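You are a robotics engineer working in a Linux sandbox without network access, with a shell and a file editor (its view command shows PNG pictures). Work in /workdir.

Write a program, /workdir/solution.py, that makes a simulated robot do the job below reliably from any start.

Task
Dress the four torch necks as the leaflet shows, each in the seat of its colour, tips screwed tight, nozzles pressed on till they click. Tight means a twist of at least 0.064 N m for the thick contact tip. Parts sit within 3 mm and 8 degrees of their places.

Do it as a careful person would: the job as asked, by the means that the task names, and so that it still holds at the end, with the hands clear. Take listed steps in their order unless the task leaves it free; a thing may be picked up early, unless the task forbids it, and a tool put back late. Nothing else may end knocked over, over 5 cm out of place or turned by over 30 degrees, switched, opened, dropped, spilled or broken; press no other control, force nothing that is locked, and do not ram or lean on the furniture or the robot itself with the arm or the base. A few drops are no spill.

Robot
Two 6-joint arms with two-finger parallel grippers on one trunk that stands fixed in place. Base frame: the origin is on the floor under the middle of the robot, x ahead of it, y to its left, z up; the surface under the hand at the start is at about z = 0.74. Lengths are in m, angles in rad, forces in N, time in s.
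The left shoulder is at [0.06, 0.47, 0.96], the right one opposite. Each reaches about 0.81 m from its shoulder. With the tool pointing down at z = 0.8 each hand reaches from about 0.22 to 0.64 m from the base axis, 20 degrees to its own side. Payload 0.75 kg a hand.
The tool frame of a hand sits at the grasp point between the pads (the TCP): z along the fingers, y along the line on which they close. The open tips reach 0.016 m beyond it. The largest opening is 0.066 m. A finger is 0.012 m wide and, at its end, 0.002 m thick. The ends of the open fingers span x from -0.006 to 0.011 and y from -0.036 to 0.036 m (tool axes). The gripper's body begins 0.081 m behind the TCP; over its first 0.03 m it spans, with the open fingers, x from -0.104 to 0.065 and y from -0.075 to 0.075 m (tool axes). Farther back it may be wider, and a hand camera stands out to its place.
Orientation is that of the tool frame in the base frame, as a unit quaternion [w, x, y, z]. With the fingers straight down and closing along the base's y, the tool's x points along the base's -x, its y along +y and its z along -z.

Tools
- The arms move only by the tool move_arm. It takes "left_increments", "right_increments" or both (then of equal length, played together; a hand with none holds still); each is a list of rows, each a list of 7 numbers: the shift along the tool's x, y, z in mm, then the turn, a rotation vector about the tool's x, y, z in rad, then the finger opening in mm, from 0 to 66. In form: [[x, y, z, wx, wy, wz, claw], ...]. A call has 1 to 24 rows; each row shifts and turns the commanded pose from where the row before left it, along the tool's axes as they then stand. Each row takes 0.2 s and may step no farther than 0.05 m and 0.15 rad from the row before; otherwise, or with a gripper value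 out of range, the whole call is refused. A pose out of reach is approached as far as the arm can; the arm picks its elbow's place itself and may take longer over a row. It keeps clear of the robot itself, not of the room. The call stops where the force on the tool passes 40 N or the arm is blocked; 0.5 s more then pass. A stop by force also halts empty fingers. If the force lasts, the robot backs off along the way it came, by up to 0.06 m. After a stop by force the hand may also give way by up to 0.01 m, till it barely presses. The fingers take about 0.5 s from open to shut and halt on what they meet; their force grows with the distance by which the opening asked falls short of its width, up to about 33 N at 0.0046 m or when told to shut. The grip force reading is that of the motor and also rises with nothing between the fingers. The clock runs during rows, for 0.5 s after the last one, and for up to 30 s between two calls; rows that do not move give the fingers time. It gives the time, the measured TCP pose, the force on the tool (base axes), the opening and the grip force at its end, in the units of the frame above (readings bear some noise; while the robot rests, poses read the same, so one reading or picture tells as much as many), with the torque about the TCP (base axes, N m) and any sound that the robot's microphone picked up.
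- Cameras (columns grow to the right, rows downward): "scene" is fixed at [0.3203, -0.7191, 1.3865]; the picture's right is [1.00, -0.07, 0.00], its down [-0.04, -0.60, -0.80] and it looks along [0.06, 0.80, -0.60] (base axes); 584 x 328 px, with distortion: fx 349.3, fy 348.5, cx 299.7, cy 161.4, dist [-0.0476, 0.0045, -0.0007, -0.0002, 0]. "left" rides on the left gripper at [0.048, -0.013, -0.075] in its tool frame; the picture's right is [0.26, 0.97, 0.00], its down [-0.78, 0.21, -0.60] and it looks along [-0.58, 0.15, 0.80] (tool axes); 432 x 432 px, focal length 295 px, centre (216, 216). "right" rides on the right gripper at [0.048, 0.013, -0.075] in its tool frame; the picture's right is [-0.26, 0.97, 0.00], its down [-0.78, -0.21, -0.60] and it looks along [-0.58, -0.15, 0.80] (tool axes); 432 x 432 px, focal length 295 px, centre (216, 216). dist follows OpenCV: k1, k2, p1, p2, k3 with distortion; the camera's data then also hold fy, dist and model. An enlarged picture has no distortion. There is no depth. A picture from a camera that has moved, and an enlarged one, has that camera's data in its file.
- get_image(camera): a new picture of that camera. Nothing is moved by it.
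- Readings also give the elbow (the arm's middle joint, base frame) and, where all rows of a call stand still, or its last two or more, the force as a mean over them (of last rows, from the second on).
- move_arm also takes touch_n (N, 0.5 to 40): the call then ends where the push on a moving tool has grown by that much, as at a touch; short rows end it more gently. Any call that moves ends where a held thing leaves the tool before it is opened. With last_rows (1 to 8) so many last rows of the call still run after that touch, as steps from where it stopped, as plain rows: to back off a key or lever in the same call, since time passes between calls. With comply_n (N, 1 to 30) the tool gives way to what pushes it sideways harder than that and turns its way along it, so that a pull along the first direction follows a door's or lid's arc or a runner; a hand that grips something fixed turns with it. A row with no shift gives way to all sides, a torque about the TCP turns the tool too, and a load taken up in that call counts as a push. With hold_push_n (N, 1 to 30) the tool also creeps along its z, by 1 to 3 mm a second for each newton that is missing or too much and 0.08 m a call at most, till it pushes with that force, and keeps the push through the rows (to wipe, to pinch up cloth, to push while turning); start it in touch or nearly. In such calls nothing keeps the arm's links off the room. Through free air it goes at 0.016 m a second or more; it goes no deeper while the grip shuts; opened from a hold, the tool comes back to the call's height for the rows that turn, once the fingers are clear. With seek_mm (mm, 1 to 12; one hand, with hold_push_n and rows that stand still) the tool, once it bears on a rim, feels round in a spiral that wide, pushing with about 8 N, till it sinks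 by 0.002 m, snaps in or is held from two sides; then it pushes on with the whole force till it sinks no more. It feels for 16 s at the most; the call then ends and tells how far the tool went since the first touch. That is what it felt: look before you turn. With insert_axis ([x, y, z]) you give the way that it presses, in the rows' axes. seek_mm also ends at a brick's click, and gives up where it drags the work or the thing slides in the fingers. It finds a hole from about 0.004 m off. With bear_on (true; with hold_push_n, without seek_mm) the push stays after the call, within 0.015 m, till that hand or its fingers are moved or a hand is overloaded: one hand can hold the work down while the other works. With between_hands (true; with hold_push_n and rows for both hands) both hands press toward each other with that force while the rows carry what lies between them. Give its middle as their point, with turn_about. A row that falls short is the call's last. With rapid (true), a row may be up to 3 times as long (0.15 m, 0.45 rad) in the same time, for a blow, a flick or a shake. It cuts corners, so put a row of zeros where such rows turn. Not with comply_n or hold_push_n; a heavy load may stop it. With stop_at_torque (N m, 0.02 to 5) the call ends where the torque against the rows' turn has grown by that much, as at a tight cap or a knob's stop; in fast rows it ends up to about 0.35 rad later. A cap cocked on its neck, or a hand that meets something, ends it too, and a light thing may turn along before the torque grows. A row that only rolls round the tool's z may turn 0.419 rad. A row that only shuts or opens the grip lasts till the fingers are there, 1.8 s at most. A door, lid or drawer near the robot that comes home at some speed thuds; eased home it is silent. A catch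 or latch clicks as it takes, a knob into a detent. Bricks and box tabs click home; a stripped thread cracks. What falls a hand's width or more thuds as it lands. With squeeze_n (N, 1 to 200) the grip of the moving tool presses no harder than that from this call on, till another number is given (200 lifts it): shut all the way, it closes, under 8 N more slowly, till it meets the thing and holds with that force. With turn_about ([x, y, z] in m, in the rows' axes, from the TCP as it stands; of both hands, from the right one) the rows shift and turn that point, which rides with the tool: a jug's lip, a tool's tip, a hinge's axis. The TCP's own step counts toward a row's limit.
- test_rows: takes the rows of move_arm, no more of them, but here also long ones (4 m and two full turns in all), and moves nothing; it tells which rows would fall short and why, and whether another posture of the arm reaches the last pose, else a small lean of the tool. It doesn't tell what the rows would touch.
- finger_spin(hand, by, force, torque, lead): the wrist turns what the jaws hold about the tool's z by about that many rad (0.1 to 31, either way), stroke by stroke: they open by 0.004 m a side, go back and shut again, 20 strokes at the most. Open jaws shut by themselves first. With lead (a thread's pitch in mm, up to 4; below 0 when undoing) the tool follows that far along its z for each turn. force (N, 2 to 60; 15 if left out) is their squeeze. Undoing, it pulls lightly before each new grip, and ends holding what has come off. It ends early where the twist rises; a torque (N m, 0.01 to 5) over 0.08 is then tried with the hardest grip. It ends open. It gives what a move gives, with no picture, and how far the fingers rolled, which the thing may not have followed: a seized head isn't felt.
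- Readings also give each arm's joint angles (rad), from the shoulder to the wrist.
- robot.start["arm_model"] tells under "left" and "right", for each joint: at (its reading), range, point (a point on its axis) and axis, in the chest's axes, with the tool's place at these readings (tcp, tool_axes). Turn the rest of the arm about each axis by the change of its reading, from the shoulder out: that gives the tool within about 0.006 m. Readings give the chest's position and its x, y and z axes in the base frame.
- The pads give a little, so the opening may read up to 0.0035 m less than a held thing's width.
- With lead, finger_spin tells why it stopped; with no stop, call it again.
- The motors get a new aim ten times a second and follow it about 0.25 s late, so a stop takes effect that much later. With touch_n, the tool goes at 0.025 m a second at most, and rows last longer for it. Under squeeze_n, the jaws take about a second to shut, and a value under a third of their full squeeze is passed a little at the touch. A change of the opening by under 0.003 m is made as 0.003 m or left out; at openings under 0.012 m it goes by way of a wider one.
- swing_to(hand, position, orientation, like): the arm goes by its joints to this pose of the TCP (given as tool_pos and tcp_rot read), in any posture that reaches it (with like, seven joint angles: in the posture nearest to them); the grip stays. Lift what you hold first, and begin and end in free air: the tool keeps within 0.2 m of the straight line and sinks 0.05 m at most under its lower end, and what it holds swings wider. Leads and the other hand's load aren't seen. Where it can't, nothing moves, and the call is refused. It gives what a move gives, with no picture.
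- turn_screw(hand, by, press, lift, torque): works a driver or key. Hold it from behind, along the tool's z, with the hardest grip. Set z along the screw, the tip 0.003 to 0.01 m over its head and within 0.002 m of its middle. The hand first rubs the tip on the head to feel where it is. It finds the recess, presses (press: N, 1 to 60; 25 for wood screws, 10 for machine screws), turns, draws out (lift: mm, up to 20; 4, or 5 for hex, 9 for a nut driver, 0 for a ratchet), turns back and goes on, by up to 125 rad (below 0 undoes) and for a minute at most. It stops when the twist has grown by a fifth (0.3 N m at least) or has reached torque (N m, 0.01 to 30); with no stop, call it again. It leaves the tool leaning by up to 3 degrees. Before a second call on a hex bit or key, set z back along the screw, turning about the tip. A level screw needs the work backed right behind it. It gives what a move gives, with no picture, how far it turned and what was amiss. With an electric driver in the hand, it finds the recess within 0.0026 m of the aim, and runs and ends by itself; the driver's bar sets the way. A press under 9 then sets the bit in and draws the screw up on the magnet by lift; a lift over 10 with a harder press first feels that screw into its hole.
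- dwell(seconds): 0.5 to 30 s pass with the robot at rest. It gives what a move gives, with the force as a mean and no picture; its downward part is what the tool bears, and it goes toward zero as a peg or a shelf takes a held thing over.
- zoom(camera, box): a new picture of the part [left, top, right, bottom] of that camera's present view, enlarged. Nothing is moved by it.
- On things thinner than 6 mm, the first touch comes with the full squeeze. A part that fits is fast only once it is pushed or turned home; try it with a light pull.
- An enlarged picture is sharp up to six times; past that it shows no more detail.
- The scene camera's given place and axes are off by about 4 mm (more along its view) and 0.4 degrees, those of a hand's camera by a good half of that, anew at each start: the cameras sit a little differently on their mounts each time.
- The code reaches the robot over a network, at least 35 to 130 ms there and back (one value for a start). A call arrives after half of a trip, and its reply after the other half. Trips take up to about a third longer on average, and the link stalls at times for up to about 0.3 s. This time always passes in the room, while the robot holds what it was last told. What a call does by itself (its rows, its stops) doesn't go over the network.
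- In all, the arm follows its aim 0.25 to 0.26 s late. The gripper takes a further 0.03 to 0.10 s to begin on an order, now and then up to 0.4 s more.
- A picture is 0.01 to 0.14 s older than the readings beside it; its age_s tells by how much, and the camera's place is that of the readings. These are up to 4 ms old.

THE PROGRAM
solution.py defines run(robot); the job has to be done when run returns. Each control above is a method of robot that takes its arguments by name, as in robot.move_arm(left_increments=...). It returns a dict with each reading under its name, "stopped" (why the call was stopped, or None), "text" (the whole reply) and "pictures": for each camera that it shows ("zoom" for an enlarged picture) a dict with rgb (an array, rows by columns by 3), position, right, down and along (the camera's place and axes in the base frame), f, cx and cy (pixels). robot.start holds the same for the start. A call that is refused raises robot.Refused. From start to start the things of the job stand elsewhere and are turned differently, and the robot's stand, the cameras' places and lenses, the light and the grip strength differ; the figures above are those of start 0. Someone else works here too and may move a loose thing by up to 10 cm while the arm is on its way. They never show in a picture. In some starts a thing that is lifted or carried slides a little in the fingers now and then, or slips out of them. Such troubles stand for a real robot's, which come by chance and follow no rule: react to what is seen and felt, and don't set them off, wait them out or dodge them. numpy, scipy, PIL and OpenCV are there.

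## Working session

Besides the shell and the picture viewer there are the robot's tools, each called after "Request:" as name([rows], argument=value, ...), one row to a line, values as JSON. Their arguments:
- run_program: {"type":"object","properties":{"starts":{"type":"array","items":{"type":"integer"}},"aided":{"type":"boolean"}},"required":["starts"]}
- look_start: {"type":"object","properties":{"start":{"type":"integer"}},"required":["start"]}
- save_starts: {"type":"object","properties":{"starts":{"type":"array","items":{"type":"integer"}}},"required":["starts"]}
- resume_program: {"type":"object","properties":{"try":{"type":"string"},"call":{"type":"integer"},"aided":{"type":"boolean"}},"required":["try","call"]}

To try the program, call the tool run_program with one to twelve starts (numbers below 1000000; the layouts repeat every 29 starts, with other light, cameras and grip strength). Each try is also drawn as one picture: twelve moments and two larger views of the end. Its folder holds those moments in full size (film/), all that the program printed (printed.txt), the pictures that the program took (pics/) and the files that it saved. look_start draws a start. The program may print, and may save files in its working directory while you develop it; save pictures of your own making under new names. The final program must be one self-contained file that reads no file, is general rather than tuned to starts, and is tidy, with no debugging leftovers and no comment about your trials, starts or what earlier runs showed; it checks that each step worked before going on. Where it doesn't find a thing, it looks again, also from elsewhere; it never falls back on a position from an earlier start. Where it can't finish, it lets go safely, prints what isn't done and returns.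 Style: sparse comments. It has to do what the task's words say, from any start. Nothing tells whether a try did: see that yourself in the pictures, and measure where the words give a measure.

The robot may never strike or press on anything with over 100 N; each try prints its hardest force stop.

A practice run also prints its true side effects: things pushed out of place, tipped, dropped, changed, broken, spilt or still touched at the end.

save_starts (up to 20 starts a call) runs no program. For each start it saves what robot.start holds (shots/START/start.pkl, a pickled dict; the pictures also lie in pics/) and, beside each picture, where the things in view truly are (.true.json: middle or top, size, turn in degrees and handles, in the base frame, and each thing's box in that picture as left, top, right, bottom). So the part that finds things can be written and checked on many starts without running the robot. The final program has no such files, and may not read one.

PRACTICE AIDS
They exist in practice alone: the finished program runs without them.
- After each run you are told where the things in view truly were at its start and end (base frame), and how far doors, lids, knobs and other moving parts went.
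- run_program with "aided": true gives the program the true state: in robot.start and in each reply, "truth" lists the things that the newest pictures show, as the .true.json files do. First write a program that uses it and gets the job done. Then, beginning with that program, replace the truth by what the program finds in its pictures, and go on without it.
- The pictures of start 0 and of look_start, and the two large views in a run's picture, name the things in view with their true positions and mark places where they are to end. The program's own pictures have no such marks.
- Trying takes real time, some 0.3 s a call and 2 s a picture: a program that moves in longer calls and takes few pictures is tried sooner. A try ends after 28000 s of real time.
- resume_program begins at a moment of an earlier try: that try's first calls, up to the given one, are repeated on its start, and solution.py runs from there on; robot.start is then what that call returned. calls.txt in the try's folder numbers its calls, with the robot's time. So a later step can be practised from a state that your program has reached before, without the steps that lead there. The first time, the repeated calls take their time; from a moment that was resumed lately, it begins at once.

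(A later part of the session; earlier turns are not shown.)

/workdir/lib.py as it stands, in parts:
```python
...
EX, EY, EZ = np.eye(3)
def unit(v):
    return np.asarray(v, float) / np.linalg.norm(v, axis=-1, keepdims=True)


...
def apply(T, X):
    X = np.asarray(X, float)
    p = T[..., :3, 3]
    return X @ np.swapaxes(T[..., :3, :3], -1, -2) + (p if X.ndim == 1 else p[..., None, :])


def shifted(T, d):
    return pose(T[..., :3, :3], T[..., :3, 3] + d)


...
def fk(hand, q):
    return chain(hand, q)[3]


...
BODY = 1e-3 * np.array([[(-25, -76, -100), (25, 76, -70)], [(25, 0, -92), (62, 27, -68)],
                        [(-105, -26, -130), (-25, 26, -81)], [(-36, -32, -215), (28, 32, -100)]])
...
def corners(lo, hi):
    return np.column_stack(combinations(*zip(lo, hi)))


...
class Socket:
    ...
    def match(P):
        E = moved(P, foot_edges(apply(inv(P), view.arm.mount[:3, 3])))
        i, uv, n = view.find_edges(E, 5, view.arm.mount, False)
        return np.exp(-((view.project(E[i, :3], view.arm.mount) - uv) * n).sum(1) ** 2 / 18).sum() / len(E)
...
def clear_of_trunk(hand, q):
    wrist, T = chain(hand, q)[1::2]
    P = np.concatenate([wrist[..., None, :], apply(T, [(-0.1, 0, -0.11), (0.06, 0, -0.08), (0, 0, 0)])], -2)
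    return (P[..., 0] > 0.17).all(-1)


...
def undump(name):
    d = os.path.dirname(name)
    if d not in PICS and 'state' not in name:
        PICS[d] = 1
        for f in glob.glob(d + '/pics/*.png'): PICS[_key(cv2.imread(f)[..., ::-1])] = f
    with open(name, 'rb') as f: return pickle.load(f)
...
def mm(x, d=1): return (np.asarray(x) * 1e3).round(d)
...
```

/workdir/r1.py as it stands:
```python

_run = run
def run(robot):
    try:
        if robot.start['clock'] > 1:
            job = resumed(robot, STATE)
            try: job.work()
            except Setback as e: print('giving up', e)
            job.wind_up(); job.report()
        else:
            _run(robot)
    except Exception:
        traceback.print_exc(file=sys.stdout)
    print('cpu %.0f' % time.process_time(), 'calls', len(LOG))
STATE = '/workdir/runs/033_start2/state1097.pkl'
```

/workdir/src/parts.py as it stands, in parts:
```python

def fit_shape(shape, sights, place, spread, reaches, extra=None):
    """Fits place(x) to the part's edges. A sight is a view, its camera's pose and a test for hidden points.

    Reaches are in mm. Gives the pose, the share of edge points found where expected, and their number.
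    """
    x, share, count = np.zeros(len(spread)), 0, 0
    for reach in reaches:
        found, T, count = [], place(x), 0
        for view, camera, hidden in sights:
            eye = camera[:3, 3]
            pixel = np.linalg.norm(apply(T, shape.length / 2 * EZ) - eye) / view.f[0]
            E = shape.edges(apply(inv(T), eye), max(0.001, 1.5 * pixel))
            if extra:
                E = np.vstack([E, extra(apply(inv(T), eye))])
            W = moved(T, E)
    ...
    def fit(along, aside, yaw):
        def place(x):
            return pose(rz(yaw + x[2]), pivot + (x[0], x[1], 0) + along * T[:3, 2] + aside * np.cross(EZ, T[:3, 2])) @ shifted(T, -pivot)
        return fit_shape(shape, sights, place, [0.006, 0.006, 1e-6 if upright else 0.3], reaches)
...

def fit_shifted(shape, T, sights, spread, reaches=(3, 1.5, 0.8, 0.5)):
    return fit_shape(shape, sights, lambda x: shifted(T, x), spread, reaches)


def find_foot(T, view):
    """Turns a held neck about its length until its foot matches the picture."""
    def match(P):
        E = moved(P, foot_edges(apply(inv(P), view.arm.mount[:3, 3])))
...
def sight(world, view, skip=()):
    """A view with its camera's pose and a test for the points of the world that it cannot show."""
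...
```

```bash
cd /workdir && cat src/view.py && cat t54.py && cat st.sh && cat t31.py && ls runs | tail -30
```

```text
BRIGHT, DARK, COLOURED, ANY, WARM = range(5)


class View:
    """A picture with its lens; T is the camera's pose, blocked marks pixels that show the own fingers."""

    def __init__(self, pic, gain=None):
        raw = np.asarray(pic["rgb"], np.float32)
        self.gain = self.grey_gain(raw) if gain is None else gain
        self.rgb = raw * self.gain
        self.h, self.w = raw.shape[:2]
        self.f = np.array([pic["f"], pic.get("fy", pic["f"])], float)
        self.c = np.array([pic["cx"], pic["cy"]], float)
        self.dist = np.asarray(pic["dist"], float) if pic.get("dist") is not None else None
        axes = np.column_stack([pic["right"], pic["down"], pic["along"]])
        self.T = self.given = pose(Rotation.from_matrix(axes).as_matrix(), pic["position"])
        self.blocked = np.zeros((self.h, self.w), np.uint8)

    @staticmethod
    def grey_gain(raw):
        px = raw[::3, ::3].reshape(-1, 3)
        px = px[(px.min(1) > 70) & (px.max(1) < 245) & (np.ptp(px, axis=1) < 0.25 * px.max(1))]
        if len(px) < 200:
            return np.ones(3, np.float32)
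        return (1 / np.median(px / px.mean(1, keepdims=True), axis=0)).astype(np.float32)

    def project(self, X, T=None):
        T = self.T if T is None else T
        P = (np.asarray(X, float) - T[:3, 3]) @ T[:3, :3]
        xy = P[..., :2] / np.maximum(P[..., 2:], 1e-3)
        if self.dist is not None:
            k1, k2, p1, p2, k3 = self.dist
            x, y = np.clip(xy[..., 0], -2, 2), np.clip(xy[..., 1], -2, 2)
            r2 = x * x + y * y
            g = 1 + r2 * (k1 + r2 * (k2 + r2 * k3))
            xy = np.stack([x * g + 2 * p1 * x * y + p2 * (r2 + 2 * x * x),
                           y * g + p1 * (r2 + 2 * y * y) + 2 * p2 * x * y], -1)
        return xy * self.f + self.c

    def rays(self, uv):
        uv = np.asarray(uv, float)
        xy = (uv - self.c) / self.f
        if self.dist is not None:
            xy = cv2.undistortPoints(xy.reshape(-1, 1, 2), np.eye(3), self.dist).reshape(uv.shape)
        return np.concatenate([xy, np.ones_like(xy[..., :1])], -1) @ self.T[:3, :3].T

    def on_plane(self, uv, z):
        d = self.rays(uv)
        return self.T[:3, 3] + d * (z - self.T[2, 3]) / np.minimum(d[..., 2:], -1e-3)

    def depth(self, X):
        return (np.asarray(X) - self.T[:3, 3]) @ self.T[:3, 2]

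    def sample(self, img, uv, border=cv2.BORDER_REPLICATE):
        m = np.clip(uv - 0.5, -1e4, 1e4).astype(np.float32).reshape(len(uv), -1, 2)
        out = cv2.remap(img, m, None, cv2.INTER_LINEAR, borderMode=border)
        return out.reshape(uv.shape[:-1] + img.shape[2:])

    def covered(self, solids):
        """Marks the blocked pixels and those that show one of these convex solids."""
        mask = self.blocked.copy()
        for X in solids:
            X = np.vstack([X, np.linspace(X, X.mean(0), 4).reshape(-1, 3)])
            X = X[self.depth(X) > 0.004]
            if len(X) > 2:
                hull = cv2.convexHull(np.clip(self.project(X), -2e4, 2e4).astype(np.int32))
                cv2.fillConvexPoly(mask, hull, 1)
                cv2.polylines(mask, [hull], True, 1, int(self.f[0] / 60) + 1)
        return mask

    def free(self, uv, masked=True):
        u, v = uv[..., 0], uv[..., 1]
        inside = (u > 2) & (v > 2) & (u < self.w - 2) & (v < self.h - 2)
        if not masked:
            return inside
        return inside & (self.blocked[np.clip(v, 0, self.h - 1).astype(int), np.clip(u, 0, self.w - 1).astype(int)] == 0)

    def find_edges(self, E, reach, T=None, masked=True):
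        """Looks across each model edge point for the picture's edge: indices, places, normals."""
        X, tangent, out, kind = E[:, :3], E[:, 3:6], E[:, 6:9], E[:, 9]
        uv = self.project(X, T)
        along = self.project(X + 1e-4 * tangent, T) - uv
        along /= np.linalg.norm(along, axis=1, keepdims=True) + 1e-12
        normal = np.column_stack([along[:, 1], -along[:, 0]])
        normal *= np.where(((self.project(X + 1e-4 * out, T) - uv) * normal).sum(1) < 0, -1, 1)[:, None]
        idx = np.flatnonzero(self.free(uv, masked))
        if not len(idx):
            return idx, np.zeros((0, 2)), np.zeros((0, 2))
        uv, along, normal, kind = uv[idx], along[idx], normal[idx], kind[idx, None]
        s = np.arange(-np.ceil(reach) - 2.5, np.ceil(reach) + 2.6, 0.5)
        grid = (uv[:, None, None] + s[None, :, None, None] * normal[:, None, None]
                + np.array([-1.2, 0, 1.2])[None, None, :, None] * along[:, None, None])
        p = self.sample(self.rgb, grid).mean(2)
        p = np.concatenate([p, np.ptp(p, axis=2, keepdims=True)], 2)
        g = (p[:, :-4] + p[:, 1:-3] - p[:, 3:-1] - p[:, 4:]) / 3
        s = s[2:-2]
        lum, change = g[..., :3].mean(2), np.sqrt((g[..., :3] ** 2).mean(2))
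        g = np.select([kind == BRIGHT, kind == DARK, kind == COLOURED, kind == WARM],
                      [lum, -lum, g[..., 3], np.maximum(g[..., 0] - g[..., 2], 0) + 0.3 * change], change)
        peak = (g[:, 1:-1] >= g[:, :-2]) & (g[:, 1:-1] > g[:, 2:])
        score = peak * np.sqrt(np.maximum(g[:, 1:-1], 0)) * np.exp(-0.5 * (s[1:-1] / reach) ** 2)
        k = score.argmax(1) + 1
        rows = np.arange(len(k))
        a, b, c = g[rows, k - 1], g[rows, k], g[rows, k + 1]
        found = uv + (s[k] + 0.25 * (a - c) / np.minimum(a - 2 * b + c, -1e-6))[:, None] * normal
        ok = (score.max(1) > 0) & (b > 3.5) & self.free(found, masked)
        return idx[ok], found[ok], normal[ok]


def edge_rows(X, tangent, out, kind):
    E = np.empty((len(X), 10))
    E[:, :3], E[:, 3:6], E[:, 6:9], E[:, 9] = X, tangent, out, kind
    return E


def moved(T, E):
    R = T[:3, :3].T
    return np.column_stack([apply(T, E[:, :3]), E[:, 3:6] @ R, E[:, 6:9] @ R, E[:, 9]])


def line_edge(a, b, out, kind, n):
    a, b = np.asarray(a, float), np.asarray(b, float)
    return edge_rows(a + np.outer((np.arange(n) + 0.8) / (n + 0.6), b - a), unit(b - a), out, kind)


def circle_edge(centre, r, kind, n, way=1):
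    a = (np.arange(n) + 0.5) * 2 * np.pi / n
    e = np.column_stack([np.cos(a), np.sin(a), 0 * a])
    return edge_rows(centre + r * e, np.cross(EZ, e), way * e, kind)


def rect_edge(centre, hx, hy, kind, nx, ny):
    c = np.asarray(centre, float)
    return np.vstack([line_edge(c + (s * hx, -hy, 0), c + (s * hx, hy, 0), s * EX, kind, ny) for s in (-1, 1)]
                     + [line_edge(c + (-hx, s * hy, 0), c + (hx, s * hy, 0), s * EY, kind, nx) for s in (-1, 1)])


def box_outline(lo, hi, eye, kind, counts, foot=True):
    """The outline of an axis-parallel box as seen from eye."""
    ends, out = np.array([lo, hi], float), []
    facing = np.array([eye < ends[0], eye > ends[1]])
    for k in range(3):
        i, j = (k + 1) % 3, (k + 2) % 3
        for si in (0, 1):
            for sj in (0, 1):
                if facing[si, i] != facing[sj, j]:
                    a, b, n = np.zeros(3), np.zeros(3), np.zeros(3)
                    a[[i, j, k]] = ends[si, i], ends[sj, j], ends[0, k]
                    b[[i, j, k]] = ends[si, i], ends[sj, j], ends[1, k]
                    n[[i, j]] = 2 * si - 1, 2 * sj - 1
                    if foot or n[2] >= 0:
                        out.append(line_edge(a, b, n, kind, counts[k]))
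    return np.vstack(out) if out else np.zeros((0, 10))


def behind_box(X, eye, lo, hi):
    d = X - eye
    d = np.where(np.abs(d) < 1e-9, 1e-9, d)
    t = np.sort(np.stack([(np.add(lo, 5e-4) - eye) / d, (np.subtract(hi, 5e-4) - eye) / d]), axis=0)
    return np.maximum(t[0].max(-1), 0) < np.minimum(t[1].min(-1), 1)


def behind_post(X, eye, xy, r, z0, z1):
    d = X - eye
    dz = np.where(np.abs(d[..., 2]) < 1e-9, 1e-9, d[..., 2])
    ta, tb = (z0 - eye[2]) / dz, (z1 - eye[2]) / dz
    lo, hi = np.maximum(np.minimum(ta, tb), 0), np.minimum(np.maximum(ta, tb), 1)
    e = np.asarray(xy) - eye[:2]
    t = np.clip(d[..., :2] @ e / np.maximum((d[..., :2] ** 2).sum(-1), 1e-12), lo, np.maximum(lo, hi))
    return (lo < hi) & (np.linalg.norm(t[..., None] * d[..., :2] - e, axis=-1) < r)


def solve(residuals, x, sigma, x0, scale, steps=4, plain=False):
    """Robust Gauss-Newton with a Gaussian prior; gives x, the residuals and the information."""
    x, sigma = np.array(x, float), np.asarray(sigma, float)
    for _ in range(steps):
        r = residuals(x)
        J = np.column_stack([(residuals(x + 1e-6 * e) - r) / 1e-6 for e in np.eye(len(x))])
        w = np.ones(len(r)) / scale ** 2 / (1 if plain else (1 + (r / scale) ** 2) ** 2)
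        H = J.T @ (J * w[:, None])
        x -= np.linalg.solve(H + np.diag(sigma ** -2), J.T @ (w * r) + (x - x0) / sigma ** 2)
    return x, residuals(x), H
exec(open('off.py').read())
import collections
rows=[]
for d in sorted(glob.glob('runs/038_*')):
    fs=sorted(glob.glob(d+'/f*_locate.pkl'))
    n=0;out=[]
    for f in fs:
        shape,T,views,w=undump(f)
        if shape is Socket or not hasattr(shape,'parts'): continue
        st=min(w.seats+w.pockets,key=lambda s:np.linalg.norm(s.T[:3,3]-T[:3,3]))
        stack=w.stack(st)[:len(shape.parts)]
        sights=[sight(w,v,stack) for v in views]
        a=fit_shifted(shape,st.T,sights,[0.001,0.001,0.0005])
        bs=[fit_shifted(shape,shifted(st.T,z*EZ),sights,[0.0012,0.0012,0.0007]) for z in (0,-0.002,0.002)]
        b=max(bs,key=support)
        rows.append((a[1],b[1],*(mm(b[0][:3,3]-st.T[:3,3]))))
        n+=1
        if np.abs(a[0]-b[0]).max()>0.0007: out.append('  %s %d %.2f %s -> %.2f %s'%(f[-16:-11],len(shape.parts),a[1],mm(a[0][:3,3]-st.T[:3,3]),b[1],mm(b[0][:3,3]-st.T[:3,3])))
    print(d,n,len(out)); print('\n'.join(out[:7]))
R=np.array(rows); print(np.percentile(R,[1,5,25,50,75,95,99],axis=0))
#!/bin/bash
# brief digest of a run folder
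for d in "$@"; do echo "== $d: $(tail -2 $d/printed.txt | tr '\n' ' ' | cut -c1-200) pics $(ls $d/pics/*.png | wc -l)"; grep -E 'SETBACK|UNSEEN|DRAG|SETDOWN|PRESS|seek|missed|SURVEY' $d/notes.txt | cut -c1-${W:-130} | head -${N:-25}; done
import re,sys
exec(open('/workdir/lib.py').read())
a,b=int(sys.argv[2]),int(sys.argv[3])
for l in open(sys.argv[1]+'/moves.txt'):
    m=re.match(r'#(\d+) ([\d.]+) (\w) n(\d+) p \[(.*?)\] q \[(.*?)\] F \[(.*?)\] M \[(.*?)\] op (\S+) (\S+)(.*)',l)
    if not m or not a<=int(m[1])<=b: continue
    q=np.radians([float(x) for x in m[6].split()]); T=fk('left' if m[3]=='l' else 'right',q)
    print(m[1],m[2],m[3],'n'+m[4],'az %.0f tilt %.0f'%(np.degrees(np.arctan2(T[1,2],T[0,2])),np.degrees(np.arccos(-T[2,2]))),'p',' '.join(m[5].split()),'q',*deg(q),'F',m[7].replace(',',''),'Mz',m[8].split(',')[2],'op',m[9],m[10],re.sub(r"[{}']|squeeze_n|stop_at_",'',m[11])[:60])
028_start9
029_start0
029_start2
030_start0
031_start0
032_start0
033_start0
033_start2
034_start2
035_start2
036_start0
036_start1
036_start4
036_start5
037_start1
037_start12
037_start13
037_start16
037_start3
037_start4
037_start6
037_start7
038_start0
038_start1
038_start12
038_start13
038_start16
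038_start4
038_start5
038_start7
```

```bash
cd /workdir && cp -r src src_old6 && W=150 N=14 ./st.sh runs/038_* | cut -c1-170
```

```text
== runs/038_start0: All four necks are dressed. cpu 151 calls 1921  pics 370
#75 116 SURVEY [('r', -117, 127), ('r', -169, -36), ('r', -209, -110), ('r', 106, 123), ('n', 74, 26), ('n', -97, -267), ('n', 11, -278), ('n', -187, 
#88 166 SETDOWN nozzle
#117 210 SETDOWN tip
#158 268   seek [  0.6  -0.7 -18.3] F [1.6, -0.7, 1.2]
#221 343   seek [ -0.8   0.8 -18.5] F [-5.4, 5.6, 4.1]
#658 794 !! SETBACK the diffuser does not go onto the red seat < put next_part persist work run
#722 853 !! SETBACK the diffuser does not go onto the red seat < put next_part persist work run
#791 916 !! SETBACK the diffuser does not go onto the red seat < put next_part persist work run
#792 916 SETDOWN diffuser
#803 931 !! SETBACK the diffuser is not where it was seen < lose refit set_down next_part persist
#827 982   UNSEEN diffuser 0.16/188 proud 0.0 home False
#860 1037   UNSEEN diffuser 0.21/270 proud 0.0 home False
#860 1037 SURVEY [('n', -187, -307), ('n', 11, -278), ('n', -97, -267), ('n', -220, 116), ('t', -116, -149), ('t', -182, -173), ('t', -21, 174), ('t',
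#860 1037 !! SETBACK a diffuser is missing < fetch next_part persist work run
== runs/038_start1: All four necks are dressed. cpu 101 calls 1600  pics 290
#79 135 SURVEY [('r', -173, -242), ('r', -71, 108), ('r', 93, -50), ('r', 73, 53), ('n', -79, -5), ('n', 64, -113), ('n', -26, -183), ('n', -183, 123)
#89 168 SETDOWN ring
#116 209 SETDOWN ring
#141 247 SETDOWN nozzle
#169 284 SETDOWN nozzle
#288 443   seek [  0.4   0.5 -17.8] F [-6.0, -0.6, 9.0]
#345 516   seek [  2.   -2.6 -18.4] F [-0.5, -1.6, 2.9]
#701 904 !! SETBACK the diffuser is not where it was seen < lose refit reach_for take fetch
#719 932 SURVEY [('n', -154, -309), ('n', -12, -314), ('n', -183, 123), ('n', -26, -183), ('d', 131, -185), ('t', 82, 187), ('t', -181, 311), ('t', -1
#955 1341 !! SETBACK stopped in row 1 (left hand): the force on the tool passed its limit at 40 N (the readings are from after the stop); the commande
#1291 2083 SETDOWN tip
#1541 2520 SETDOWN nozzle
== runs/038_start12: Not done: the tip on the white seat, the tip on the blue seat, the tip on the red seat, the tip on the green seat, the nozzle on the white seat, the 
#77 137 SURVEY [('r', -158, 41), ('r', -194, 178), ('r', -101, -166), ('r', -235, -162), ('n', -62, -97), ('n', -186, -108), ('n', -25, -261), ('n', -
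#92 173 SETDOWN nozzle
#118 231 SETDOWN diffuser
#282 460   seek [  2.   -1.9 -17.8] F [4.7, -5.7, 7.1]
#317 518   seek [  2.  -0. -18.] F [-2.6, 2.5, 9.6]
#451 667 !! SETBACK the ring is not where it was seen < lose take fetch next_part persist
#501 744 SURVEY [('r', -235, -163), ('n', -186, -108), ('n', -212, 88), ('n', -17, -217), ('n', -25, -261), ('d', -111, 137), ('d', 59, -180), ('d', -
#847 1258 !! SETBACK stopped in row 1 (right hand): the force on the tool passed its limit at 40 N (the readings are from after the stop); the command
#888 1350 !! SETBACK stopped in row 1 (right hand): the force on the tool passed its limit at 40 N (the readings are from after the stop); the command
#944 1475 !! SETBACK stopped in row 1 (right hand): the force on the tool passed its limit at 40 N (the readings are from after the stop); the command
#976 1551   UNSEEN tip 0.46/130 proud 1.03 home False
#980 1556 !! SETBACK the tip on the green seat is hard to see < screw next_part persist work run
#1000 1596 !! SETBACK stopped in row 1 (right hand): the force on the tool passed its limit at 40 N (the readings are from after the stop); the comman
#1094 1808 !! SETBACK stopped in row 1 (right hand): the force on the tool passed its limit at 40 N (the readings are from after the stop); the comman
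== runs/038_start13: All four necks are dressed. cpu 172 calls 1636  pics 284
#76 124 SURVEY [('r', -173, -57), ('r', -114, 169), ('r', -157, 363), ('r', 96, 62), ('n', -83, -155), ('n', -51, -86), ('n', -65, -20), ('n', 127, -1
#89 157 SETDOWN ring
#102 170 DRAG nozzle [-51. -86. 754.] right cost 2.8 tilt 34 az 75 op 0 skew 0.0 q [ 33  43  87  45  35 -77] from [ -45. -115.  770.] to [ -60. -115. 
#132 246 SURVEY [('r', -157, 363), ('r', -175, 69), ('r', -173, -57), ('r', -114, 169), ('n', -83, -155), ('n', 124, -178), ('n', -60, -15), ('n', -57
#145 270 SETDOWN nozzle
#170 327 SETDOWN diffuser
#211 399   seek [ -0.3  -0.7 -17.2] F [11.1, -4.2, 5.5]
#216 402   UNSEEN white neck 0.22/795 proud 0.0 home False
#282 484   seek [ -1.1   0.6 -17.7] F [-1.2, 1.1, 0.8]
#316 537   seek [  3.8  -1.6 -21.8] F [-10.7, 1.3, 6.1]
#1105 1874 !! SETBACK the tip is not where it was seen < lose take relocate fetch next_part
#1126 1902 SURVEY [('n', -159, -271), ('n', -83, -155), ('n', -57, -78), ('n', -64, -15), ('t', -53, 78)] leaflet [162.  -8.]
#1141 1928 SETDOWN tip
#1456 2444 !! SETBACK the nozzle has moved < reach_for take relocate fetch next_part
== runs/038_start16: All four necks are dressed. cpu 227 calls 1767  pics 362
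#71 110 SURVEY [('r', -86, 186), ('r', -101, 131), ('r', -190, -182), ('r', 75, 179), ('n', 92, -289), ('n', -118, -239), ('n', 51, -75), ('n', -92, -
#71 110 DRAG nozzle [ 51. -75. 754.] left cost 4.0 tilt 34 az -75 op 0 skew 0.0 q [-38  54  66 -34  35 -89] from [ 51. -45. 770.] to [ 93. -50. 747.]
#97 184 SURVEY [('r', -101, 131), ('r', -86, 186), ('r', -190, -182), ('r', 75, 179), ('n', 92, -289), ('n', -118, -239), ('n', 82, -83), ('n', -92, -
#108 222 SETDOWN nozzle
#140 266 SETDOWN tip
#187 341   seek [ -1.1   1.8 -17.3] F [0.2, 1.4, 1.9]
#808 1137 !! SETBACK the tip does not go onto the white seat < put next_part persist work run
#1109 1765 !! SETBACK stopped in row 1 (left hand): the force on the tool passed its limit at 40 N (the readings are from after the stop); the command
#1149 1841 !! SETBACK stopped in row 11 (left hand): the force on the tool passed its limit at 40 N (the readings are from after the stop); the comman
#1391 2289 !! SETBACK stopped in row 4 (right hand): the held thing left the tool; the commanded pose is now the measured one < send follow glide take
#1395 2293 !! SETBACK the nozzle is not where it was seen < lose refit reach_for take fetch
#1411 2316   UNSEEN nozzle 0.24/169 proud 0.0 home False
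#1414 2320   UNSEEN nozzle 0.21/325 proud 0.0 home False
#1418 2329   UNSEEN nozzle 0.25/400 proud 0.0 home False
== runs/038_start4: All four necks are dressed. cpu 275 calls 1369  pics 263
#73 128 SURVEY [('r', -201, -1), ('r', 62, 179), ('r', -90, -277), ('r', -175, 138), ('n', -162, -195), ('n', 145, -248), ('n', 90, -182), ('n', 59, -
#86 163 SETDOWN nozzle
#113 199 SETDOWN tip
#126 253 DRAG tip [ 50.  25. 746.] right cost 2.9 tilt 26 az 90 op 0 skew 0.0 q [30 56 59 31 54 20] from [ 55.  40. 752.] to [ 95.  24. 744.]
#151 318 SURVEY [('r', -201, -1), ('r', -90, -277), ('r', -175, 138), ('r', 62, 179), ('n', -162, -195), ('n', 90, -182), ('n', 145, -248), ('n', -215
#164 393 SETDOWN tip
#299 556 !! SETBACK out of reach < follow glide put next_neck persist
#317 589   seek [  1.4  -0.8 -18.7] F [-1.7, 4.5, 12.5]
#863 1470 !! SETBACK stopped in row 1 (right hand): the force on the tool passed its limit at 40 N (the readings are from after the stop); the command
== runs/038_start5: All four necks are dressed. cpu 121 calls 1479  pics 288
#69 108 SURVEY [('r', -228, -17), ('r', -226, 136), ('r', -185, -140), ('r', -86, 169), ('n', -62, 45), ('n', -159, -285), ('n', -14, -194), ('n', 83,
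#82 142 SETDOWN nozzle
#109 203 SETDOWN nozzle
#137 245 SETDOWN tip
#162 281 SETDOWN tip
#362 511 !! SETBACK the ring is not where it was seen < lose take fetch next_part persist
#378 534 SURVEY [('r', -226, 136), ('r', -86, 169), ('r', -229, -18), ('n', -14, -194), ('n', -158, -288), ('n', -213, -213), ('n', -113, -153), ('d',
#420 589 !! SETBACK the ring is not where it was seen < lose take fetch next_part persist
#438 623   UNSEEN diffuser 0.32/260 proud 0.0 home False
#441 624   UNSEEN diffuser 0.27/250 proud 0.0 home False
#470 660 SURVEY [('r', -226, 136), ('r', -228, -18), ('n', -113, -153), ('n', -158, -288), ('n', -14, -194), ('n', -213, -213), ('d', 98, 74), ('d', -
#473 674 !! SETBACK the ring is not where it was seen < lose refit reach_for take fetch
#486 694 SURVEY [('r', -246, 72), ('r', -228, -18), ('n', -158, -288), ('n', -113, -153), ('n', -213, -213), ('n', -14, -194), ('d', 100, 31), ('d', 9
#536 758 !! SETBACK the arm does not get there < travel reach_for take fetch next_part
== runs/038_start7: All four necks are dressed. cpu 194 calls 1487  pics 269
#76 124 SURVEY [('r', -71, -117), ('r', -228, -268), ('r', -176, 155), ('r', -168, -151), ('n', 77, 49), ('n', 214, -289), ('n', -34, -168), ('n', 65,
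#88 178 SETDOWN nozzle
#110 213 SETDOWN nozzle
#137 269 !! SETBACK stopped in row 3 (right hand): the held thing left the tool; the commanded pose is now the measured one < send follow glide take r
#147 294 SETDOWN diffuser
#160 327 !! SETBACK the nozzle is not where it was seen < lose refit reach_for take relocate
#179 358 SURVEY [('r', -228, -268), ('r', -168, -151), ('r', -176, 155), ('r', -71, -117), ('n', -130, -253), ('n', -34, -168), ('n', 53, -109), ('n',
#179 358 DRAG nozzle [  53. -109.  754.] right cost 3.5 tilt 26 az 45 op 0 skew 0.0 q [36 53 62  6 38 15] from [  49. -109.  769.] to [  92. -109.  74
#206 433 SURVEY [('r', -228, -268), ('r', -176, 155), ('r', -168, -151), ('r', -71, -117), ('n', -130, -253), ('n', 99, -107), ('n', -34, -168), ('n',
#220 461 SETDOWN nozzle
#323 598   seek [  3.   -3.7 -15. ] F [-5.6, 6.8, 3.9]
#399 709   seek [  1.   -2.5 -19.6] F [-4.4, 3.9, 9.2]
#1059 1866 !! SETBACK stopped in row 1 (left hand): the force on the tool passed its limit at 40 N (the readings are from after the stop); the command
#1428 2596 SETDOWN nozzle
```

```bash
cd /workdir && python t31.py runs/038_start12 836 848 | cut -c1-200; echo; python t31.py runs/038_start1 946 956 | cut -c1-200; echo;  python t31.py runs/038_start7 1050 1060 | cut -c1-200; echo; python t31.py runs/038_start4 855 864 | cut -c1-200
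```

```text
836 1232.3 r n2 az -28 tilt 81 p -6.3 -103.9 900. q 59 61 52 97 -84 -71 F -0.3 -1.4 1.2 Mz  0.04 op 0.0263 0.0  : 200 
837 1237.7 r n24 az 86 tilt 77 p -0.9 -116.2 902.5 q 23 45 84 -82 -61 48 F -6.6 -1.9 2.2 Mz  -0.08 op 0.0263 0.1   
838 1239.1 r n4 az 106 tilt 77 p 1.6 -114.9 903.2 q 21 58 58 -99 -80 63 F -9.5 -2.4 2.2 Mz  -0.06 op 0.0263 0.0   
839 1240.1 r n2 az 106 tilt 77 p 1.5 -114.8 900. q 21 58 58 -99 -80 63 F -3.7 -2.0 2.1 Mz  -0.05 op 0.0263 0.0   
840 1241.0 r n2 az 106 tilt 77 p 1.2 -114.9 900.8 q 21 58 58 -99 -80 63 F 9.7 4.8 -3.6 Mz  0.07 op 0.0263 0.1   
841 1242.2 r n2 az 105 tilt 77 p 0.8 -115.3 900.6 q 21 58 59 -99 -79 62 F 7.3 3.5 0.1 Mz  0.05 op 0.009 33.0  : 200 
842 1247.6 r n24 az -7 tilt 80 p -6.4 -108.4 899.9 q 57 47 81 82 -64 -56 F -0.3 -5.2 1.6 Mz  0.15 op 0.0076 32.9   
843 1249.2 r n4 az -28 tilt 81 p -4.3 -105.9 899.4 q 59 61 53 97 -84 -70 F -3.8 -8.6 1.3 Mz  0.25 op 0.0076 32.1   
844 1250.4 r n2 az -28 tilt 81 p -5.7 -105.3 899.7 q 59 61 52 97 -84 -70 F -3.8 -6.4 2.2 Mz  0.05 op 0.0266 0.0  : 200 
845 1255.8 r n24 az 85 tilt 78 p -1.7 -115.8 902.5 q 23 45 84 -81 -61 47 F -7.0 -1.8 0.8 Mz  -0.1 op 0.0266 0.1   
846 1257.2 r n4 az 106 tilt 78 p 1.1 -114.8 902.2 q 21 58 59 -99 -80 62 F -10.1 -3.9 2.5 Mz  -0.09 op 0.0266 0.0   
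847 1258.0 r n2 az 106 tilt 78 p -1. -113.1 902. q 21 58 58 -99 -80 62 F 4.0 1.2 0.7 Mz  0.08 op 0.0086 33.2  : 200 stopped in row 1 (right hand): the force on the tool 
848 1259.5 r n2 az 106 tilt 78 p -1. -113.2 901.7 q 21 58 58 -99 -80 62 F -3.9 -0.8 0.8 Mz  -0.08 op 0.0216 0.1  : 200 

946 1324.1 l n2 az 10 tilt 83 p -7.4 36.4 901.1 q -64 61 52 -90 -72 69 F -2.2 7.0 1.5 Mz  0.08 op 0.0108 33.6  : 200 
947 1327.1 l n12 az -43 tilt 81 p -6.5 41.2 900.2 q -49 41 94 -11 -37 11 F 2.5 -5.2 0.3 Mz  0.09 op 0.0108 32.9   
948 1328.2 l n2 az -42 tilt 81 p -5.5 42.9 899.1 q -49 41 94 -10 -37 10 F 4.5 -3.7 -3.3 Mz  -0.02 op 0.0258 0.0  : 200 
949 1331.0 l n11 az 9 tilt 83 p -8.2 34.5 900.7 q -64 61 53 -89 -72 68 F -4.2 9.3 2.0 Mz  -0.06 op 0.0258 0.0   
950 1332.2 l n2 az 9 tilt 84 p -8.3 34.5 900.2 q -64 61 53 -89 -72 68 F -3.3 7.9 2.3 Mz  -0.08 op 0.0108 33.2  : 200 
951 1334.9 l n11 az -42 tilt 81 p -6.7 41.7 899.6 q -49 41 94 -12 -37 11 F 4.0 -6.8 -0.4 Mz  0.13 op 0.0108 32.7   
952 1336.1 l n2 az -42 tilt 81 p -6.7 43. 898.3 q -49 41 94 -11 -37 11 F 4.4 -4.6 -2.8 Mz  0.01 op 0.0258 0.0  : 200 
953 1338.8 l n11 az 9 tilt 83 p -8. 35.8 901.5 q -64 61 53 -89 -72 69 F -4.5 10.4 2.1 Mz  -0.1 op 0.0258 0.1   
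954 1339.8 l n2 az 9 tilt 83 p -7.7 34.6 901.6 q -64 61 52 -89 -72 69 F -3.5 6.3 2.4 Mz  0.09 op 0.0258 0.2   
955 1340.7 l n2 az 10 tilt 83 p -5.2 36.6 901.3 q -64 62 52 -90 -72 69 F 2.1 -5.1 -1.5 Mz  0.08 op 0.0127 8.3  : 200 stopped in row 1 (left hand): the force on the tool p
956 1341.8 l n2 az 10 tilt 84 p -5.7 35.5 901.5 q -64 62 52 -89 -72 69 F 2.9 -6.1 -0.4 Mz  0.08 op 0.0248 0.1  : 200 

1050 1846.1 l n14 az 24 tilt 82 p -7. 33.1 903. q -62 63 48 -96 -84 66 F -5.0 11.1 1.8 Mz  -0.08 op 0.0258 0.2   
1051 1847.3 l n2 az 24 tilt 82 p -7.3 33.4 902.9 q -62 63 48 -96 -84 66 F -2.8 7.7 2.0 Mz  -0.11 op 0.0109 24.8  : 200 
1052 1851.0 l n15 az -42 tilt 80 p -7.1 42.3 902.5 q -44 36 104 -3 -40 -1 F 5.1 -5.1 -2.8 Mz  0.03 op 0.0109 24.8   
1053 1852.0 l n2 az -42 tilt 80 p -7.4 43.5 901.1 q -44 36 105 -3 -41 -1 F 2.3 -1.5 -3.6 Mz  -0.01 op 0.0258 0.0  : 200 
1054 1855.4 l n14 az 25 tilt 82 p -7.2 33.8 904.1 q -62 63 48 -96 -84 66 F -4.8 9.6 2.6 Mz  -0.1 op 0.0258 0.0   
1055 1856.7 l n2 az 25 tilt 82 p -7.3 33.6 903.7 q -62 63 48 -96 -84 66 F -2.3 4.8 0.6 Mz  0.06 op 0.0109 24.5  : 200 
1056 1860.3 l n15 az -42 tilt 80 p -6.6 41.7 903. q -44 36 104 -3 -40 0 F 4.5 -4.9 0.2 Mz  0.0 op 0.0109 24.9   
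1057 1861.5 l n2 az -42 tilt 80 p -7.5 41.8 901.8 q -44 36 104 -2 -40 -1 F 2.8 -3.7 -2.9 Mz  0.03 op 0.0258 0.0  : 200 
1058 1865.2 l n14 az 24 tilt 82 p -7.3 32.8 903.4 q -62 62 49 -96 -83 67 F -5.2 10.8 2.2 Mz  -0.06 op 0.0258 0.0   
1059 1866.2 l n2 az 25 tilt 82 p -5.8 34. 903.5 q -62 63 48 -96 -84 67 F -1.1 3.1 0.3 Mz  -0.04 op 0.0126 0.9  : 200 stopped in row 1 (left hand): the force on the tool p
1060 1867.4 l n2 az 25 tilt 82 p -6. 34.3 903.8 q -62 63 48 -97 -84 67 F -2.5 5.4 0.9 Mz  -0.09 op 0.0246 0.0  : 200 

855 1452.0 r n24 az 71 tilt 72 p -2.1 -114.3 903.7 q 6 25 117 -82 -61 45 F -5.6 0.0 0.7 Mz  -0.09 op 0.0263 0.0   
856 1453.4 r n4 az 92 tilt 72 p -0.4 -114.1 903.6 q 4 34 100 -102 -77 52 F -5.6 -0.2 2.2 Mz  -0.05 op 0.0263 0.1   
857 1454.5 r n2 az 92 tilt 73 p 0.1 -114.4 903.2 q 4 34 100 -102 -77 52 F -5.7 0.4 1.3 Mz  -0.11 op 0.0109 32.9  : 200 
858 1459.9 r n24 az -17 tilt 68 p -5.6 -106.3 901.7 q 49 24 119 85 -58 -36 F -2.2 -4.1 1.9 Mz  0.11 op 0.0104 32.2   
859 1461.2 r n4 az -38 tilt 67 p -4.2 -104.6 901.7 q 52 32 102 106 -74 -45 F -3.3 -5.4 2.0 Mz  0.26 op 0.0109 33.3   
860 1462.4 r n2 az -38 tilt 68 p -4.3 -104.7 901.2 q 52 33 102 106 -74 -45 F -2.8 -4.8 1.6 Mz  0.12 op 0.0257 0.0  : 200 
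861 1467.7 r n24 az 71 tilt 72 p -1.5 -113.8 902.5 q 6 25 117 -82 -61 45 F -5.1 -0.6 0.6 Mz  -0.07 op 0.0257 0.0   
862 1469.1 r n4 az 92 tilt 72 p 0.5 -114.1 902.5 q 4 34 99 -102 -77 53 F -5.9 0.6 1.3 Mz  -0.08 op 0.0257 0.1   
863 1470.0 r n2 az 92 tilt 72 p 0.3 -114.2 903.4 q 4 34 99 -102 -77 53 F 0.5 -0.2 0.0 Mz  0.1 op 0.0107 33.2  : 200 stopped in row 1 (right hand): the force on the tool 
864 1470.9 r n2 az 92 tilt 72 p 0.3 -114.1 903.6 q 4 34 99 -102 -77 53 F -1.3 0.3 0.8 Mz  -0.03 op 0.0226 0.1  : 200 
```

```bash
cd /workdir && python - <<'E'
import re
p='src/parts.py'; s=open(p).read()
s=s.replace('''def fit_shape(shape, sights, place, spread, reaches, extra=None):''','''def fit_shape(shape, sights, place, spread, reaches, extra=None, start=0):''')
s=s.replace('''    x, share, count = np.zeros(len(spread)), 0, 0
''','''    x, share, count = np.zeros(len(spread)) + start, 0, 0
''')
s=s.replace('''def fit_shifted(shape, T, sights, spread, reaches=(3, 1.5, 0.8, 0.5)):
    return fit_shape(shape, sights, lambda x: shifted(T, x), spread, reaches)
''','''def fit_shifted(shape, T, sights, spread, reaches=(3, 1.5, 0.8, 0.5)):
    """Fits a place near T, from several starts; the farther off a fit ends, the more edges it has to find."""
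    across = unit(np.cross(T[:3, 3] - sights[0][1][:3, 3], EZ))
    starts = [0, -0.0025 * across, 0.0025 * across, -0.0018 * EZ, 0.0018 * EZ]
    fits = [fit_shape(shape, sights, lambda x: shifted(T, x), spread, reaches, start=start) for start in starts]
    return max(fits, key=lambda fit: fit[1] - 0.003 * np.sum(((fit[0] - T)[:3, 3] / spread) ** 2))
''')
open(p,'w').write(s)
E
./mk r1.py; cat > t58.py <<'E'
exec(open('off.py').read())
import time
rows=[]
for d in sorted(glob.glob('runs/038_*')):
    fs=sorted(glob.glob(d+'/f*_locate.pkl'))
    n=0;out=[]
    for f in fs:
        shape,T,views,w=undump(f)
        st=min(w.seats+w.pockets,key=lambda s:np.linalg.norm(s.T[:3,3]-T[:3,3]))
        stack=w.stack(st)[:len(shape.parts)] if hasattr(shape,'parts') else []
        sights=[sight(w,v,stack) for v in views]
        a=fit_shape(shape,sights,lambda x:shifted(st.T,x),[0.001,0.001,0.0005],(3,1.5,0.8,0.5))
        b=fit_shifted(shape,st.T,sights,[0.001,0.001,0.0006])
        rows.append((a[1],b[1],b[2],*(mm(b[0][:3,3]-st.T[:3,3]))))
        n+=1
        if np.abs(a[0]-b[0]).max()>0.0007 or b[1]<0.45: out.append('  %s %d %.2f/%d %s -> %.2f/%d %s'%(f[-16:-11],len(stack),a[1],a[2],mm(a[0][:3,3]-st.T[:3,3]),b[1],b[2],mm(b[0][:3,3]-st.T[:3,3])))
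    print(d,n,len(out)); print('\n'.join(out[:14]))
R=np.array(rows); print(np.percentile(R,[1,5,25,50,75,95,99],axis=0))
E
time python t58.py
```

```text
runs/038_start0 94 0

runs/038_start1 69 1
  f0425 0 0.36/22 [-0.7 -0.1 -0.1] -> 0.67/21 [-0.5  0.9 -0.3]
runs/038_start12 52 15
  f0745 3 0.39/265 [-0.9 -1.2  0.1] -> 0.71/263 [-1.3  0.6  1.5]
  f0783 3 0.54/235 [-0.6  0.1 -0.1] -> 0.78/243 [-0.7  0.2  1.5]
  f0818 3 0.56/279 [-0.5  0.4 -0.2] -> 0.76/285 [-0.3 -0.4  1.3]
  f0852 3 0.47/256 [-0.6 -0.5  0.1] -> 0.66/250 [-1.3  2.5  1.8]
  f0886 3 0.54/278 [-0.4  0.1 -0. ] -> 0.68/261 [-0.5  0.4  1.4]
  f0893 3 0.47/267 [-0.2 -1.  -0.1] -> 0.76/268 [-0.9  1.9  1.5]
  f0929 3 0.59/282 [-0.6  1.1 -0.2] -> 0.74/245 [-0.3 -0.2  1.3]
  f0949 3 0.48/248 [-0.6 -0.4 -0.1] -> 0.76/247 [-0.8  0.5  1.3]
  f0983 3 0.47/285 [-0.5  0.2 -0.2] -> 0.64/261 [-1.   2.   1.7]
  f1037 3 0.58/283 [-0.8  0.6 -0.2] -> 0.70/264 [-0.7  0.3  1.3]
  f1071 3 0.61/274 [-0.4  0.6 -0.2] -> 0.78/278 [-0.4  0.5  1.2]
  f1099 3 0.41/264 [-0.7 -0.3 -0.2] -> 0.69/264 [-1.3  2.5  1.5]
  f1133 3 0.57/286 [-0.6  0.5 -0.1] -> 0.74/280 [-0.6  0.5  1.4]
  f1154 3 0.40/278 [-0.8 -0.3 -0.2] -> 0.68/268 [-1.3  2.   1.5]
runs/038_start13 70 4
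  f0272 0 0.62/40 [ 1.4 -0.7  0.4] -> 0.80/40 [ 2.3 -0.5  0.6]
  f0321 0 0.51/176 [-0.1 -0.8 -0.6] -> 0.59/176 [-0.7  1.4  1.2]
  f0341 0 0.63/35 [-0.4 -0.4 -0.1] -> 0.86/37 [-0.6  0.7  0.3]
  f1055 3 0.75/265 [ 0.2 -0.1  0.2] -> 0.76/252 [-0.3  2.   0.6]
runs/038_start16 91 7
  f0224 0 0.00/2 [0. 0. 0.] -> 0.00/2 [0. 0. 0.]
  f0620 3 0.75/273 [-0.6 -0.3  0.7] -> 0.83/255 [-1.2  1.9  1. ]
  f0745 3 0.47/215 [-1.1  0.5  0. ] -> 0.92/236 [ 1.9 -0.6  1.1]
  f0755 3 0.62/212 [-1.2  0.1  0.9] -> 0.89/237 [ 4.2 -2.1  1.5]
  f0766 3 0.52/209 [-0.6  0.6  0.2] -> 0.93/235 [ 2.4 -0.5  1.2]
  f0779 3 0.46/219 [-0.6 -0.2  0.1] -> 0.88/237 [ 2.2 -1.2  1.3]
  f0793 3 0.61/207 [-2.4  0.4  0.6] -> 0.86/235 [ 3.2 -1.9  1.2]
runs/038_start4 70 4
  f0299 0 0.67/15 [0.9 0.1 0.4] -> 1.00/17 [1.  1.4 0.3]
  f0307 0 0.00/0 [0. 0. 0.] -> 0.00/0 [0. 0. 0.]
  f0322 0 0.44/162 [-0.2  0.8  0.8] -> 0.44/162 [-0.4  0.9  0.8]
  f0372 0 0.61/64 [-0.  -0.6 -0.3] -> 0.71/17 [-0.   0.3 -0. ]
runs/038_start5 73 5
  f0349 1 0.80/305 [ 0.3 -0.3 -0.3] -> 0.80/307 [-0.1 -0.1  0.5]
  f0689 3 0.58/216 [-1.8  0.2  0.3] -> 0.86/215 [-0.4 -0.7  1.2]
  f1016 3 0.84/238 [-0.9  0.5 -0.1] -> 0.87/239 [-0.1  1.  -0. ]
  f1024 3 0.82/261 [-0.3  0.4  0.1] -> 0.89/263 [0.5 0.9 0.2]
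  f1044 3 0.73/314 [0.5 0.3 0.9] -> 0.81/305 [1.2 0.8 1. ]
runs/038_start7 61 3
  f0581 1 0.80/300 [ 0.4  0.5 -0. ] -> 0.89/298 [-0.4  0.1  0.6]
  f1064 3 0.85/257 [-0.8  0.4  0.5] -> 0.87/244 [0.8 1.3 0.7]
  f1170 3 0.65/208 [0.9 0.5 0.2] -> 0.75/204 [-0.1  0.9  0.1]
[[  0.4329   0.4928  22.79    -1.3     -1.042   -0.7   ]
 [  0.5198   0.5909  74.      -0.9     -0.7     -0.4   ]
 [  0.7256   0.7441 181.25    -0.4     -0.2      0.    ]
 [  0.8014   0.8171 244.      -0.1      0.2      0.3   ]
 [  0.8825   0.8926 307.25     0.3      0.5      0.6   ]
 [  0.9721   0.975  422.05     1.       1.4      1.2   ]
 [  1.       1.     433.05     1.663    2.2      1.5   ]]
real	4m39.760s
user	4m37.080s
sys	0m0.636s
```

```bash
cd /workdir && for d in runs/038_*; do echo $d; awk '/SCREW/{printf "\n  %s:", $5} /confirm +tip/{printf " %s(%s)", $7, $5} /TAKE/{}' $d/notes.txt | cut -c1-200; echo; done | head -60
```

```text
runs/038_start0
 5.21(0.87/170)
  green: 5.46(0.82/180) 2.88(0.73/164) 1.24(0.70/152)
  green: 0.22(0.66/132) 0.61(0.66/126) 5.1(0.70/168)
  blue: 5.2(0.91/174) 3.11(0.94/160) 1.17(0.98/140) 0.57(0.98/130) 5.4(0.74/164)
  red: 5.53(0.68/172) 3.13(0.82/162) 1.14(0.77/134)
  red: 0.14(0.69/126) 0.53(0.93/122) 5.35(0.84/170)
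  white: 5.08(0.85/172) 3.03(0.94/160) 0.68(0.99/130)
  white: 0.19(0.94/126) 0.22(0.98/124)

runs/038_start1
 5.16(0.87/172)
  blue: 5.45(0.90/176) 3.14(0.86/164) 1.22(0.97/142)
  blue: 0.03(0.93/130) 0.3(0.95/128) 5.46(0.84/162)
  white: 5.64(0.93/176) 3.06(0.97/156) 0.92(0.99/126) 0.37(0.98/126) 5.37(0.97/176)
  red: 5.14(0.77/188) 2.59(0.80/162) 0.13(0.85/140) 0.32(0.75/126) 0.1(0.75/140) 5.31(0.97/172)
  green: 5.13(0.87/174) 2.82(0.72/160) 0.58(0.92/132) 0.82(0.81/134)

runs/038_start12
 5.3(0.97/172)
  green: 6.49(0.84/180) 4.33(0.84/168) 2.19(0.73/142)
  green: 1.21(0.82/156) 1.59(0.77/136)
  green: 1.0(0.84/152) 2.2(0.89/138)
  green: 1.03(0.75/134) 0.09(0.80/147)
  green: 1.03(0.82/138)
  green: 0.08(0.86/152) 2.02(0.81/138) 1.72(0.83/132)
  green: 1.38(0.86/156) 1.67(0.81/136)
  green: 0.98(0.81/138) 2.07(0.81/140)

runs/038_start13
 5.28(0.67/168)
  white: 5.56(0.90/176) 2.92(0.96/164) 0.61(0.95/132) 0.24(0.98/128) 5.16(0.69/174)
  blue: 5.57(0.89/178) 3.45(0.94/162) 1.23(0.86/142) 0.16(0.88/128) -0.0(0.90/124) 5.39(0.91/164)
  green: 5.81(0.88/176) 2.84(0.75/160) 0.69(0.89/132) 0.07(0.80/130) 5.28(0.81/172)
  red: 5.14(0.94/172) 3.25(0.96/156) 1.47(0.98/132) 0.41(0.98/126)

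runs/038_start16
 5.2(0.96/174)
  green: 5.1(0.76/176) 2.87(0.72/164) 0.46(0.72/130) 0.08(0.69/130) 5.48(0.91/192)
  white: 5.5(0.88/192) 3.44(0.90/172) 1.39(0.95/164) 0.48(0.87/160) 5.46(0.89/178)
  blue: 5.43(0.90/188) 3.45(0.89/170) 0.95(0.87/156)
  blue: -0.03(0.89/132)
  blue: 0.03(0.87/134) 0.36(0.96/132) 5.46(0.70/188)
  red: 5.25(0.88/172) 3.09(0.91/162) 0.82(0.84/140) -0.13(0.88/130)

runs/038_start4
 5.12(0.90/166)
  blue: 5.31(0.95/190) 3.15(0.94/162) 1.0(0.99/154) -0.14(0.96/128) 5.59(0.92/180)
  green: 4.16(0.69/186) 2.88(0.81/168) 0.76(0.97/156)
  green: 0.24(0.93/168) 0.23(0.86/166) 5.67(0.90/176)
  red: 5.22(0.92/184) 3.12(0.95/162) 0.99(0.97/152) -0.13(0.92/130) -0.13(0.96/128) 5.65(0.90/180)
  white: 5.2(0.91/176) 3.21(0.82/160) 1.22(0.81/144) 0.03(0.95/126) -0.04(0.95/122)

runs/038_start5
 5.18(0.80/170)
  blue: 5.34(0.93/196) 3.14(0.95/166) 1.02(0.97/156) 0.4(0.95/150) 5.29(0.98/164)
  green: 5.16(0.91/172) 3.14(0.82/160) 1.39(0.84/136)
  green: 0.01(0.83/126) 0.25(0.70/124) 5.38(0.90/184)
  red: 5.26(0.98/172) 3.11(0.97/160) 1.27(0.98/136) 0.32(0.95/130) 5.26(0.77/170)
  white: 5.33(0.91/184) 3.18(0.97/162) 1.08(0.97/150) 0.15(0.98/128)
```

```bash
cd /workdir && cat > t59.py <<'E'
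import re
exec(open('/workdir/lib.py').read())
def deck(hand,q):
    T=fk(hand,q); P=np.vstack([corners(*b) for b in BODY])*(1,1 if hand=='right' else -1,1)
    P=apply(T,P); d=np.hypot(np.maximum(P[...,0]-0.13,0),np.maximum(0,P[...,2]-0.79)); k=d.argmin()
    return d.min(),k,P[k]
for h,q in (('right',[71,48,80,-2,24,0]),('right',[58,32,140,6,-41,-4]),('right',[73,37,101,109,-22,95]),('right',[41,11,154,32,-22,155]),('left',[-58,24,146,20,-39,-8])):
    print(h,q,deck(h,np.radians(q)),clear_of_trunk(h,np.radians(q)))
for d in sorted(glob.glob('runs/03[678]_*')):
    out=[]
    for l in open(d+'/moves.txt'):
        m=re.match(r'#(\d+) ([\d.]+) (\w) n(\d+) p \[(.*?)\] q \[(.*?)\]',l)
        if not m: continue
        q=np.radians([float(x) for x in m[6].split()]); r=deck('left' if m[3]=='l' else 'right',q)
        if r[0]<0.08: out.append('%s:%.0f/%d'%(m[1],r[0]*1e3,r[1]))
    print(d,len(out),' '.join(out[:24]))
E
python t59.py
```

```text
right [71, 48, 80, -2, 24, 0] (np.float64(0.03778687958516776), np.int64(7), array([0.1653, 0.0611, 0.8034])) True
right [58, 32, 140, 6, -41, -4] (np.float64(0.038714578941463164), np.int64(6), array([ 0.1678, -0.167 ,  0.7986])) True
right [73, 37, 101, 109, -22, 95] (np.float64(0.0321243957082164), np.int64(16), array([ 0.1424, -0.0659,  0.8196])) True
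right [41, 11, 154, 32, -22, 155] (np.float64(0.05303373094513962), np.int64(16), array([ 0.16  , -0.3557,  0.8337])) True
left [-58, 24, 146, 20, -39, -8] (np.float64(0.023146101221402593), np.int64(7), array([0.1285, 0.1751, 0.8131])) True
runs/036_start0 0 
runs/036_start1 27 113:77/14 114:77/14 115:76/14 116:77/14 117:76/14 118:77/14 119:76/14 120:77/15 481:77/6 483:76/6 644:61/6 646:61/6 647:57/6 648:59/6 649:59/6 650:61/6 651:62/6 652:65/6 653:63/6 654:64/6 655:65/6 708:79/5 710:75/5 711:76/5
runs/036_start4 74 51:60/18 141:79/7 142:78/7 143:78/7 282:63/7 284:64/6 285:64/6 286:62/6 287:64/6 288:64/6 289:63/6 290:64/6 291:64/6 432:72/5 433:72/5 434:65/5 435:65/5 544:64/5 545:67/5 546:66/5 547:68/5 548:58/5 549:59/5 550:59/5
runs/036_start5 21 50:74/16 330:78/7 331:75/7 332:73/7 333:73/7 354:56/7 356:55/7 357:43/7 358:43/7 359:43/7 360:43/7 361:43/7 362:43/7 363:43/7 364:43/7 365:43/7 366:43/7 518:71/3 519:72/3 520:61/3 521:61/3
runs/037_start1 9 117:78/14 118:78/14 119:79/14 120:78/14 121:79/14 122:78/14 123:77/14 124:77/14 125:76/15
runs/037_start12 1 61:67/7
runs/037_start13 1 24:80/18
runs/037_start16 9 199:77/3 200:74/3 201:75/3 202:76/3 203:76/3 204:73/3 205:75/3 206:71/3 207:71/3
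runs/037_start3 1 51:77/16
runs/037_start4 8 51:60/18 90:79/3 91:80/3 94:79/3 95:80/3 96:78/3 97:76/3 98:76/3
runs/037_start6 13 92:78/15 105:70/14 106:70/14 107:69/14 108:69/14 109:70/14 110:69/14 111:69/14 112:64/15 132:80/4 135:79/4 136:78/4 137:77/5
runs/037_start7 5 155:63/6 156:63/6 157:61/6 158:61/6 159:63/7
runs/038_start0 56 916:72/19 918:72/19 919:66/19 920:65/19 921:65/19 922:64/19 923:59/19 924:59/19 925:58/19 937:79/19 938:79/19 939:79/19 945:57/16 946:57/16 947:57/16 948:57/16 949:56/16 950:56/16 951:57/16 952:57/16 957:61/19 959:61/19 960:61/18 961:59/18
runs/038_start1 19 119:70/14 120:69/14 121:70/14 122:68/14 123:68/14 124:69/14 125:68/14 126:68/14 127:65/15 380:80/6 382:78/6 563:80/14 640:79/5 642:77/5 644:72/5 645:75/5 646:74/5 647:76/5 648:77/5
runs/038_start12 12 440:57/7 442:56/7 443:56/7 444:56/7 445:56/7 446:55/7 447:56/7 448:56/7 449:56/7 450:56/7 451:56/7 452:57/7
runs/038_start13 1 180:75/14
runs/038_start16 72 110:70/5 111:59/5 112:59/5 113:59/5 114:59/5 115:59/5 116:59/5 117:59/5 118:59/5 119:59/5 120:59/5 143:67/7 144:66/7 145:66/7 146:65/7 147:65/7 148:64/7 149:64/7 150:63/7 151:63/7 152:61/7 491:76/15 493:76/15 494:70/15
runs/038_start4 35 280:63/14 282:62/14 283:64/6 284:61/6 285:62/6 286:60/6 287:62/6 288:62/6 289:61/6 290:63/6 291:63/6 435:75/5 436:73/5 437:71/5 438:65/5 439:65/5 440:65/5 574:65/5 575:68/5 576:66/5 577:69/5 578:57/5 579:61/5 580:58/5
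runs/038_start5 57 58:52/18 85:69/7 86:65/7 87:66/7 88:62/7 89:64/7 90:62/7 91:63/7 92:63/7 93:62/7 94:62/7 328:77/7 329:78/7 330:79/7 331:75/7 332:74/7 351:58/7 353:58/7 354:44/7 355:44/7 356:43/7 357:44/7 358:44/7 359:44/7
runs/038_start7 1 157:76/14
```

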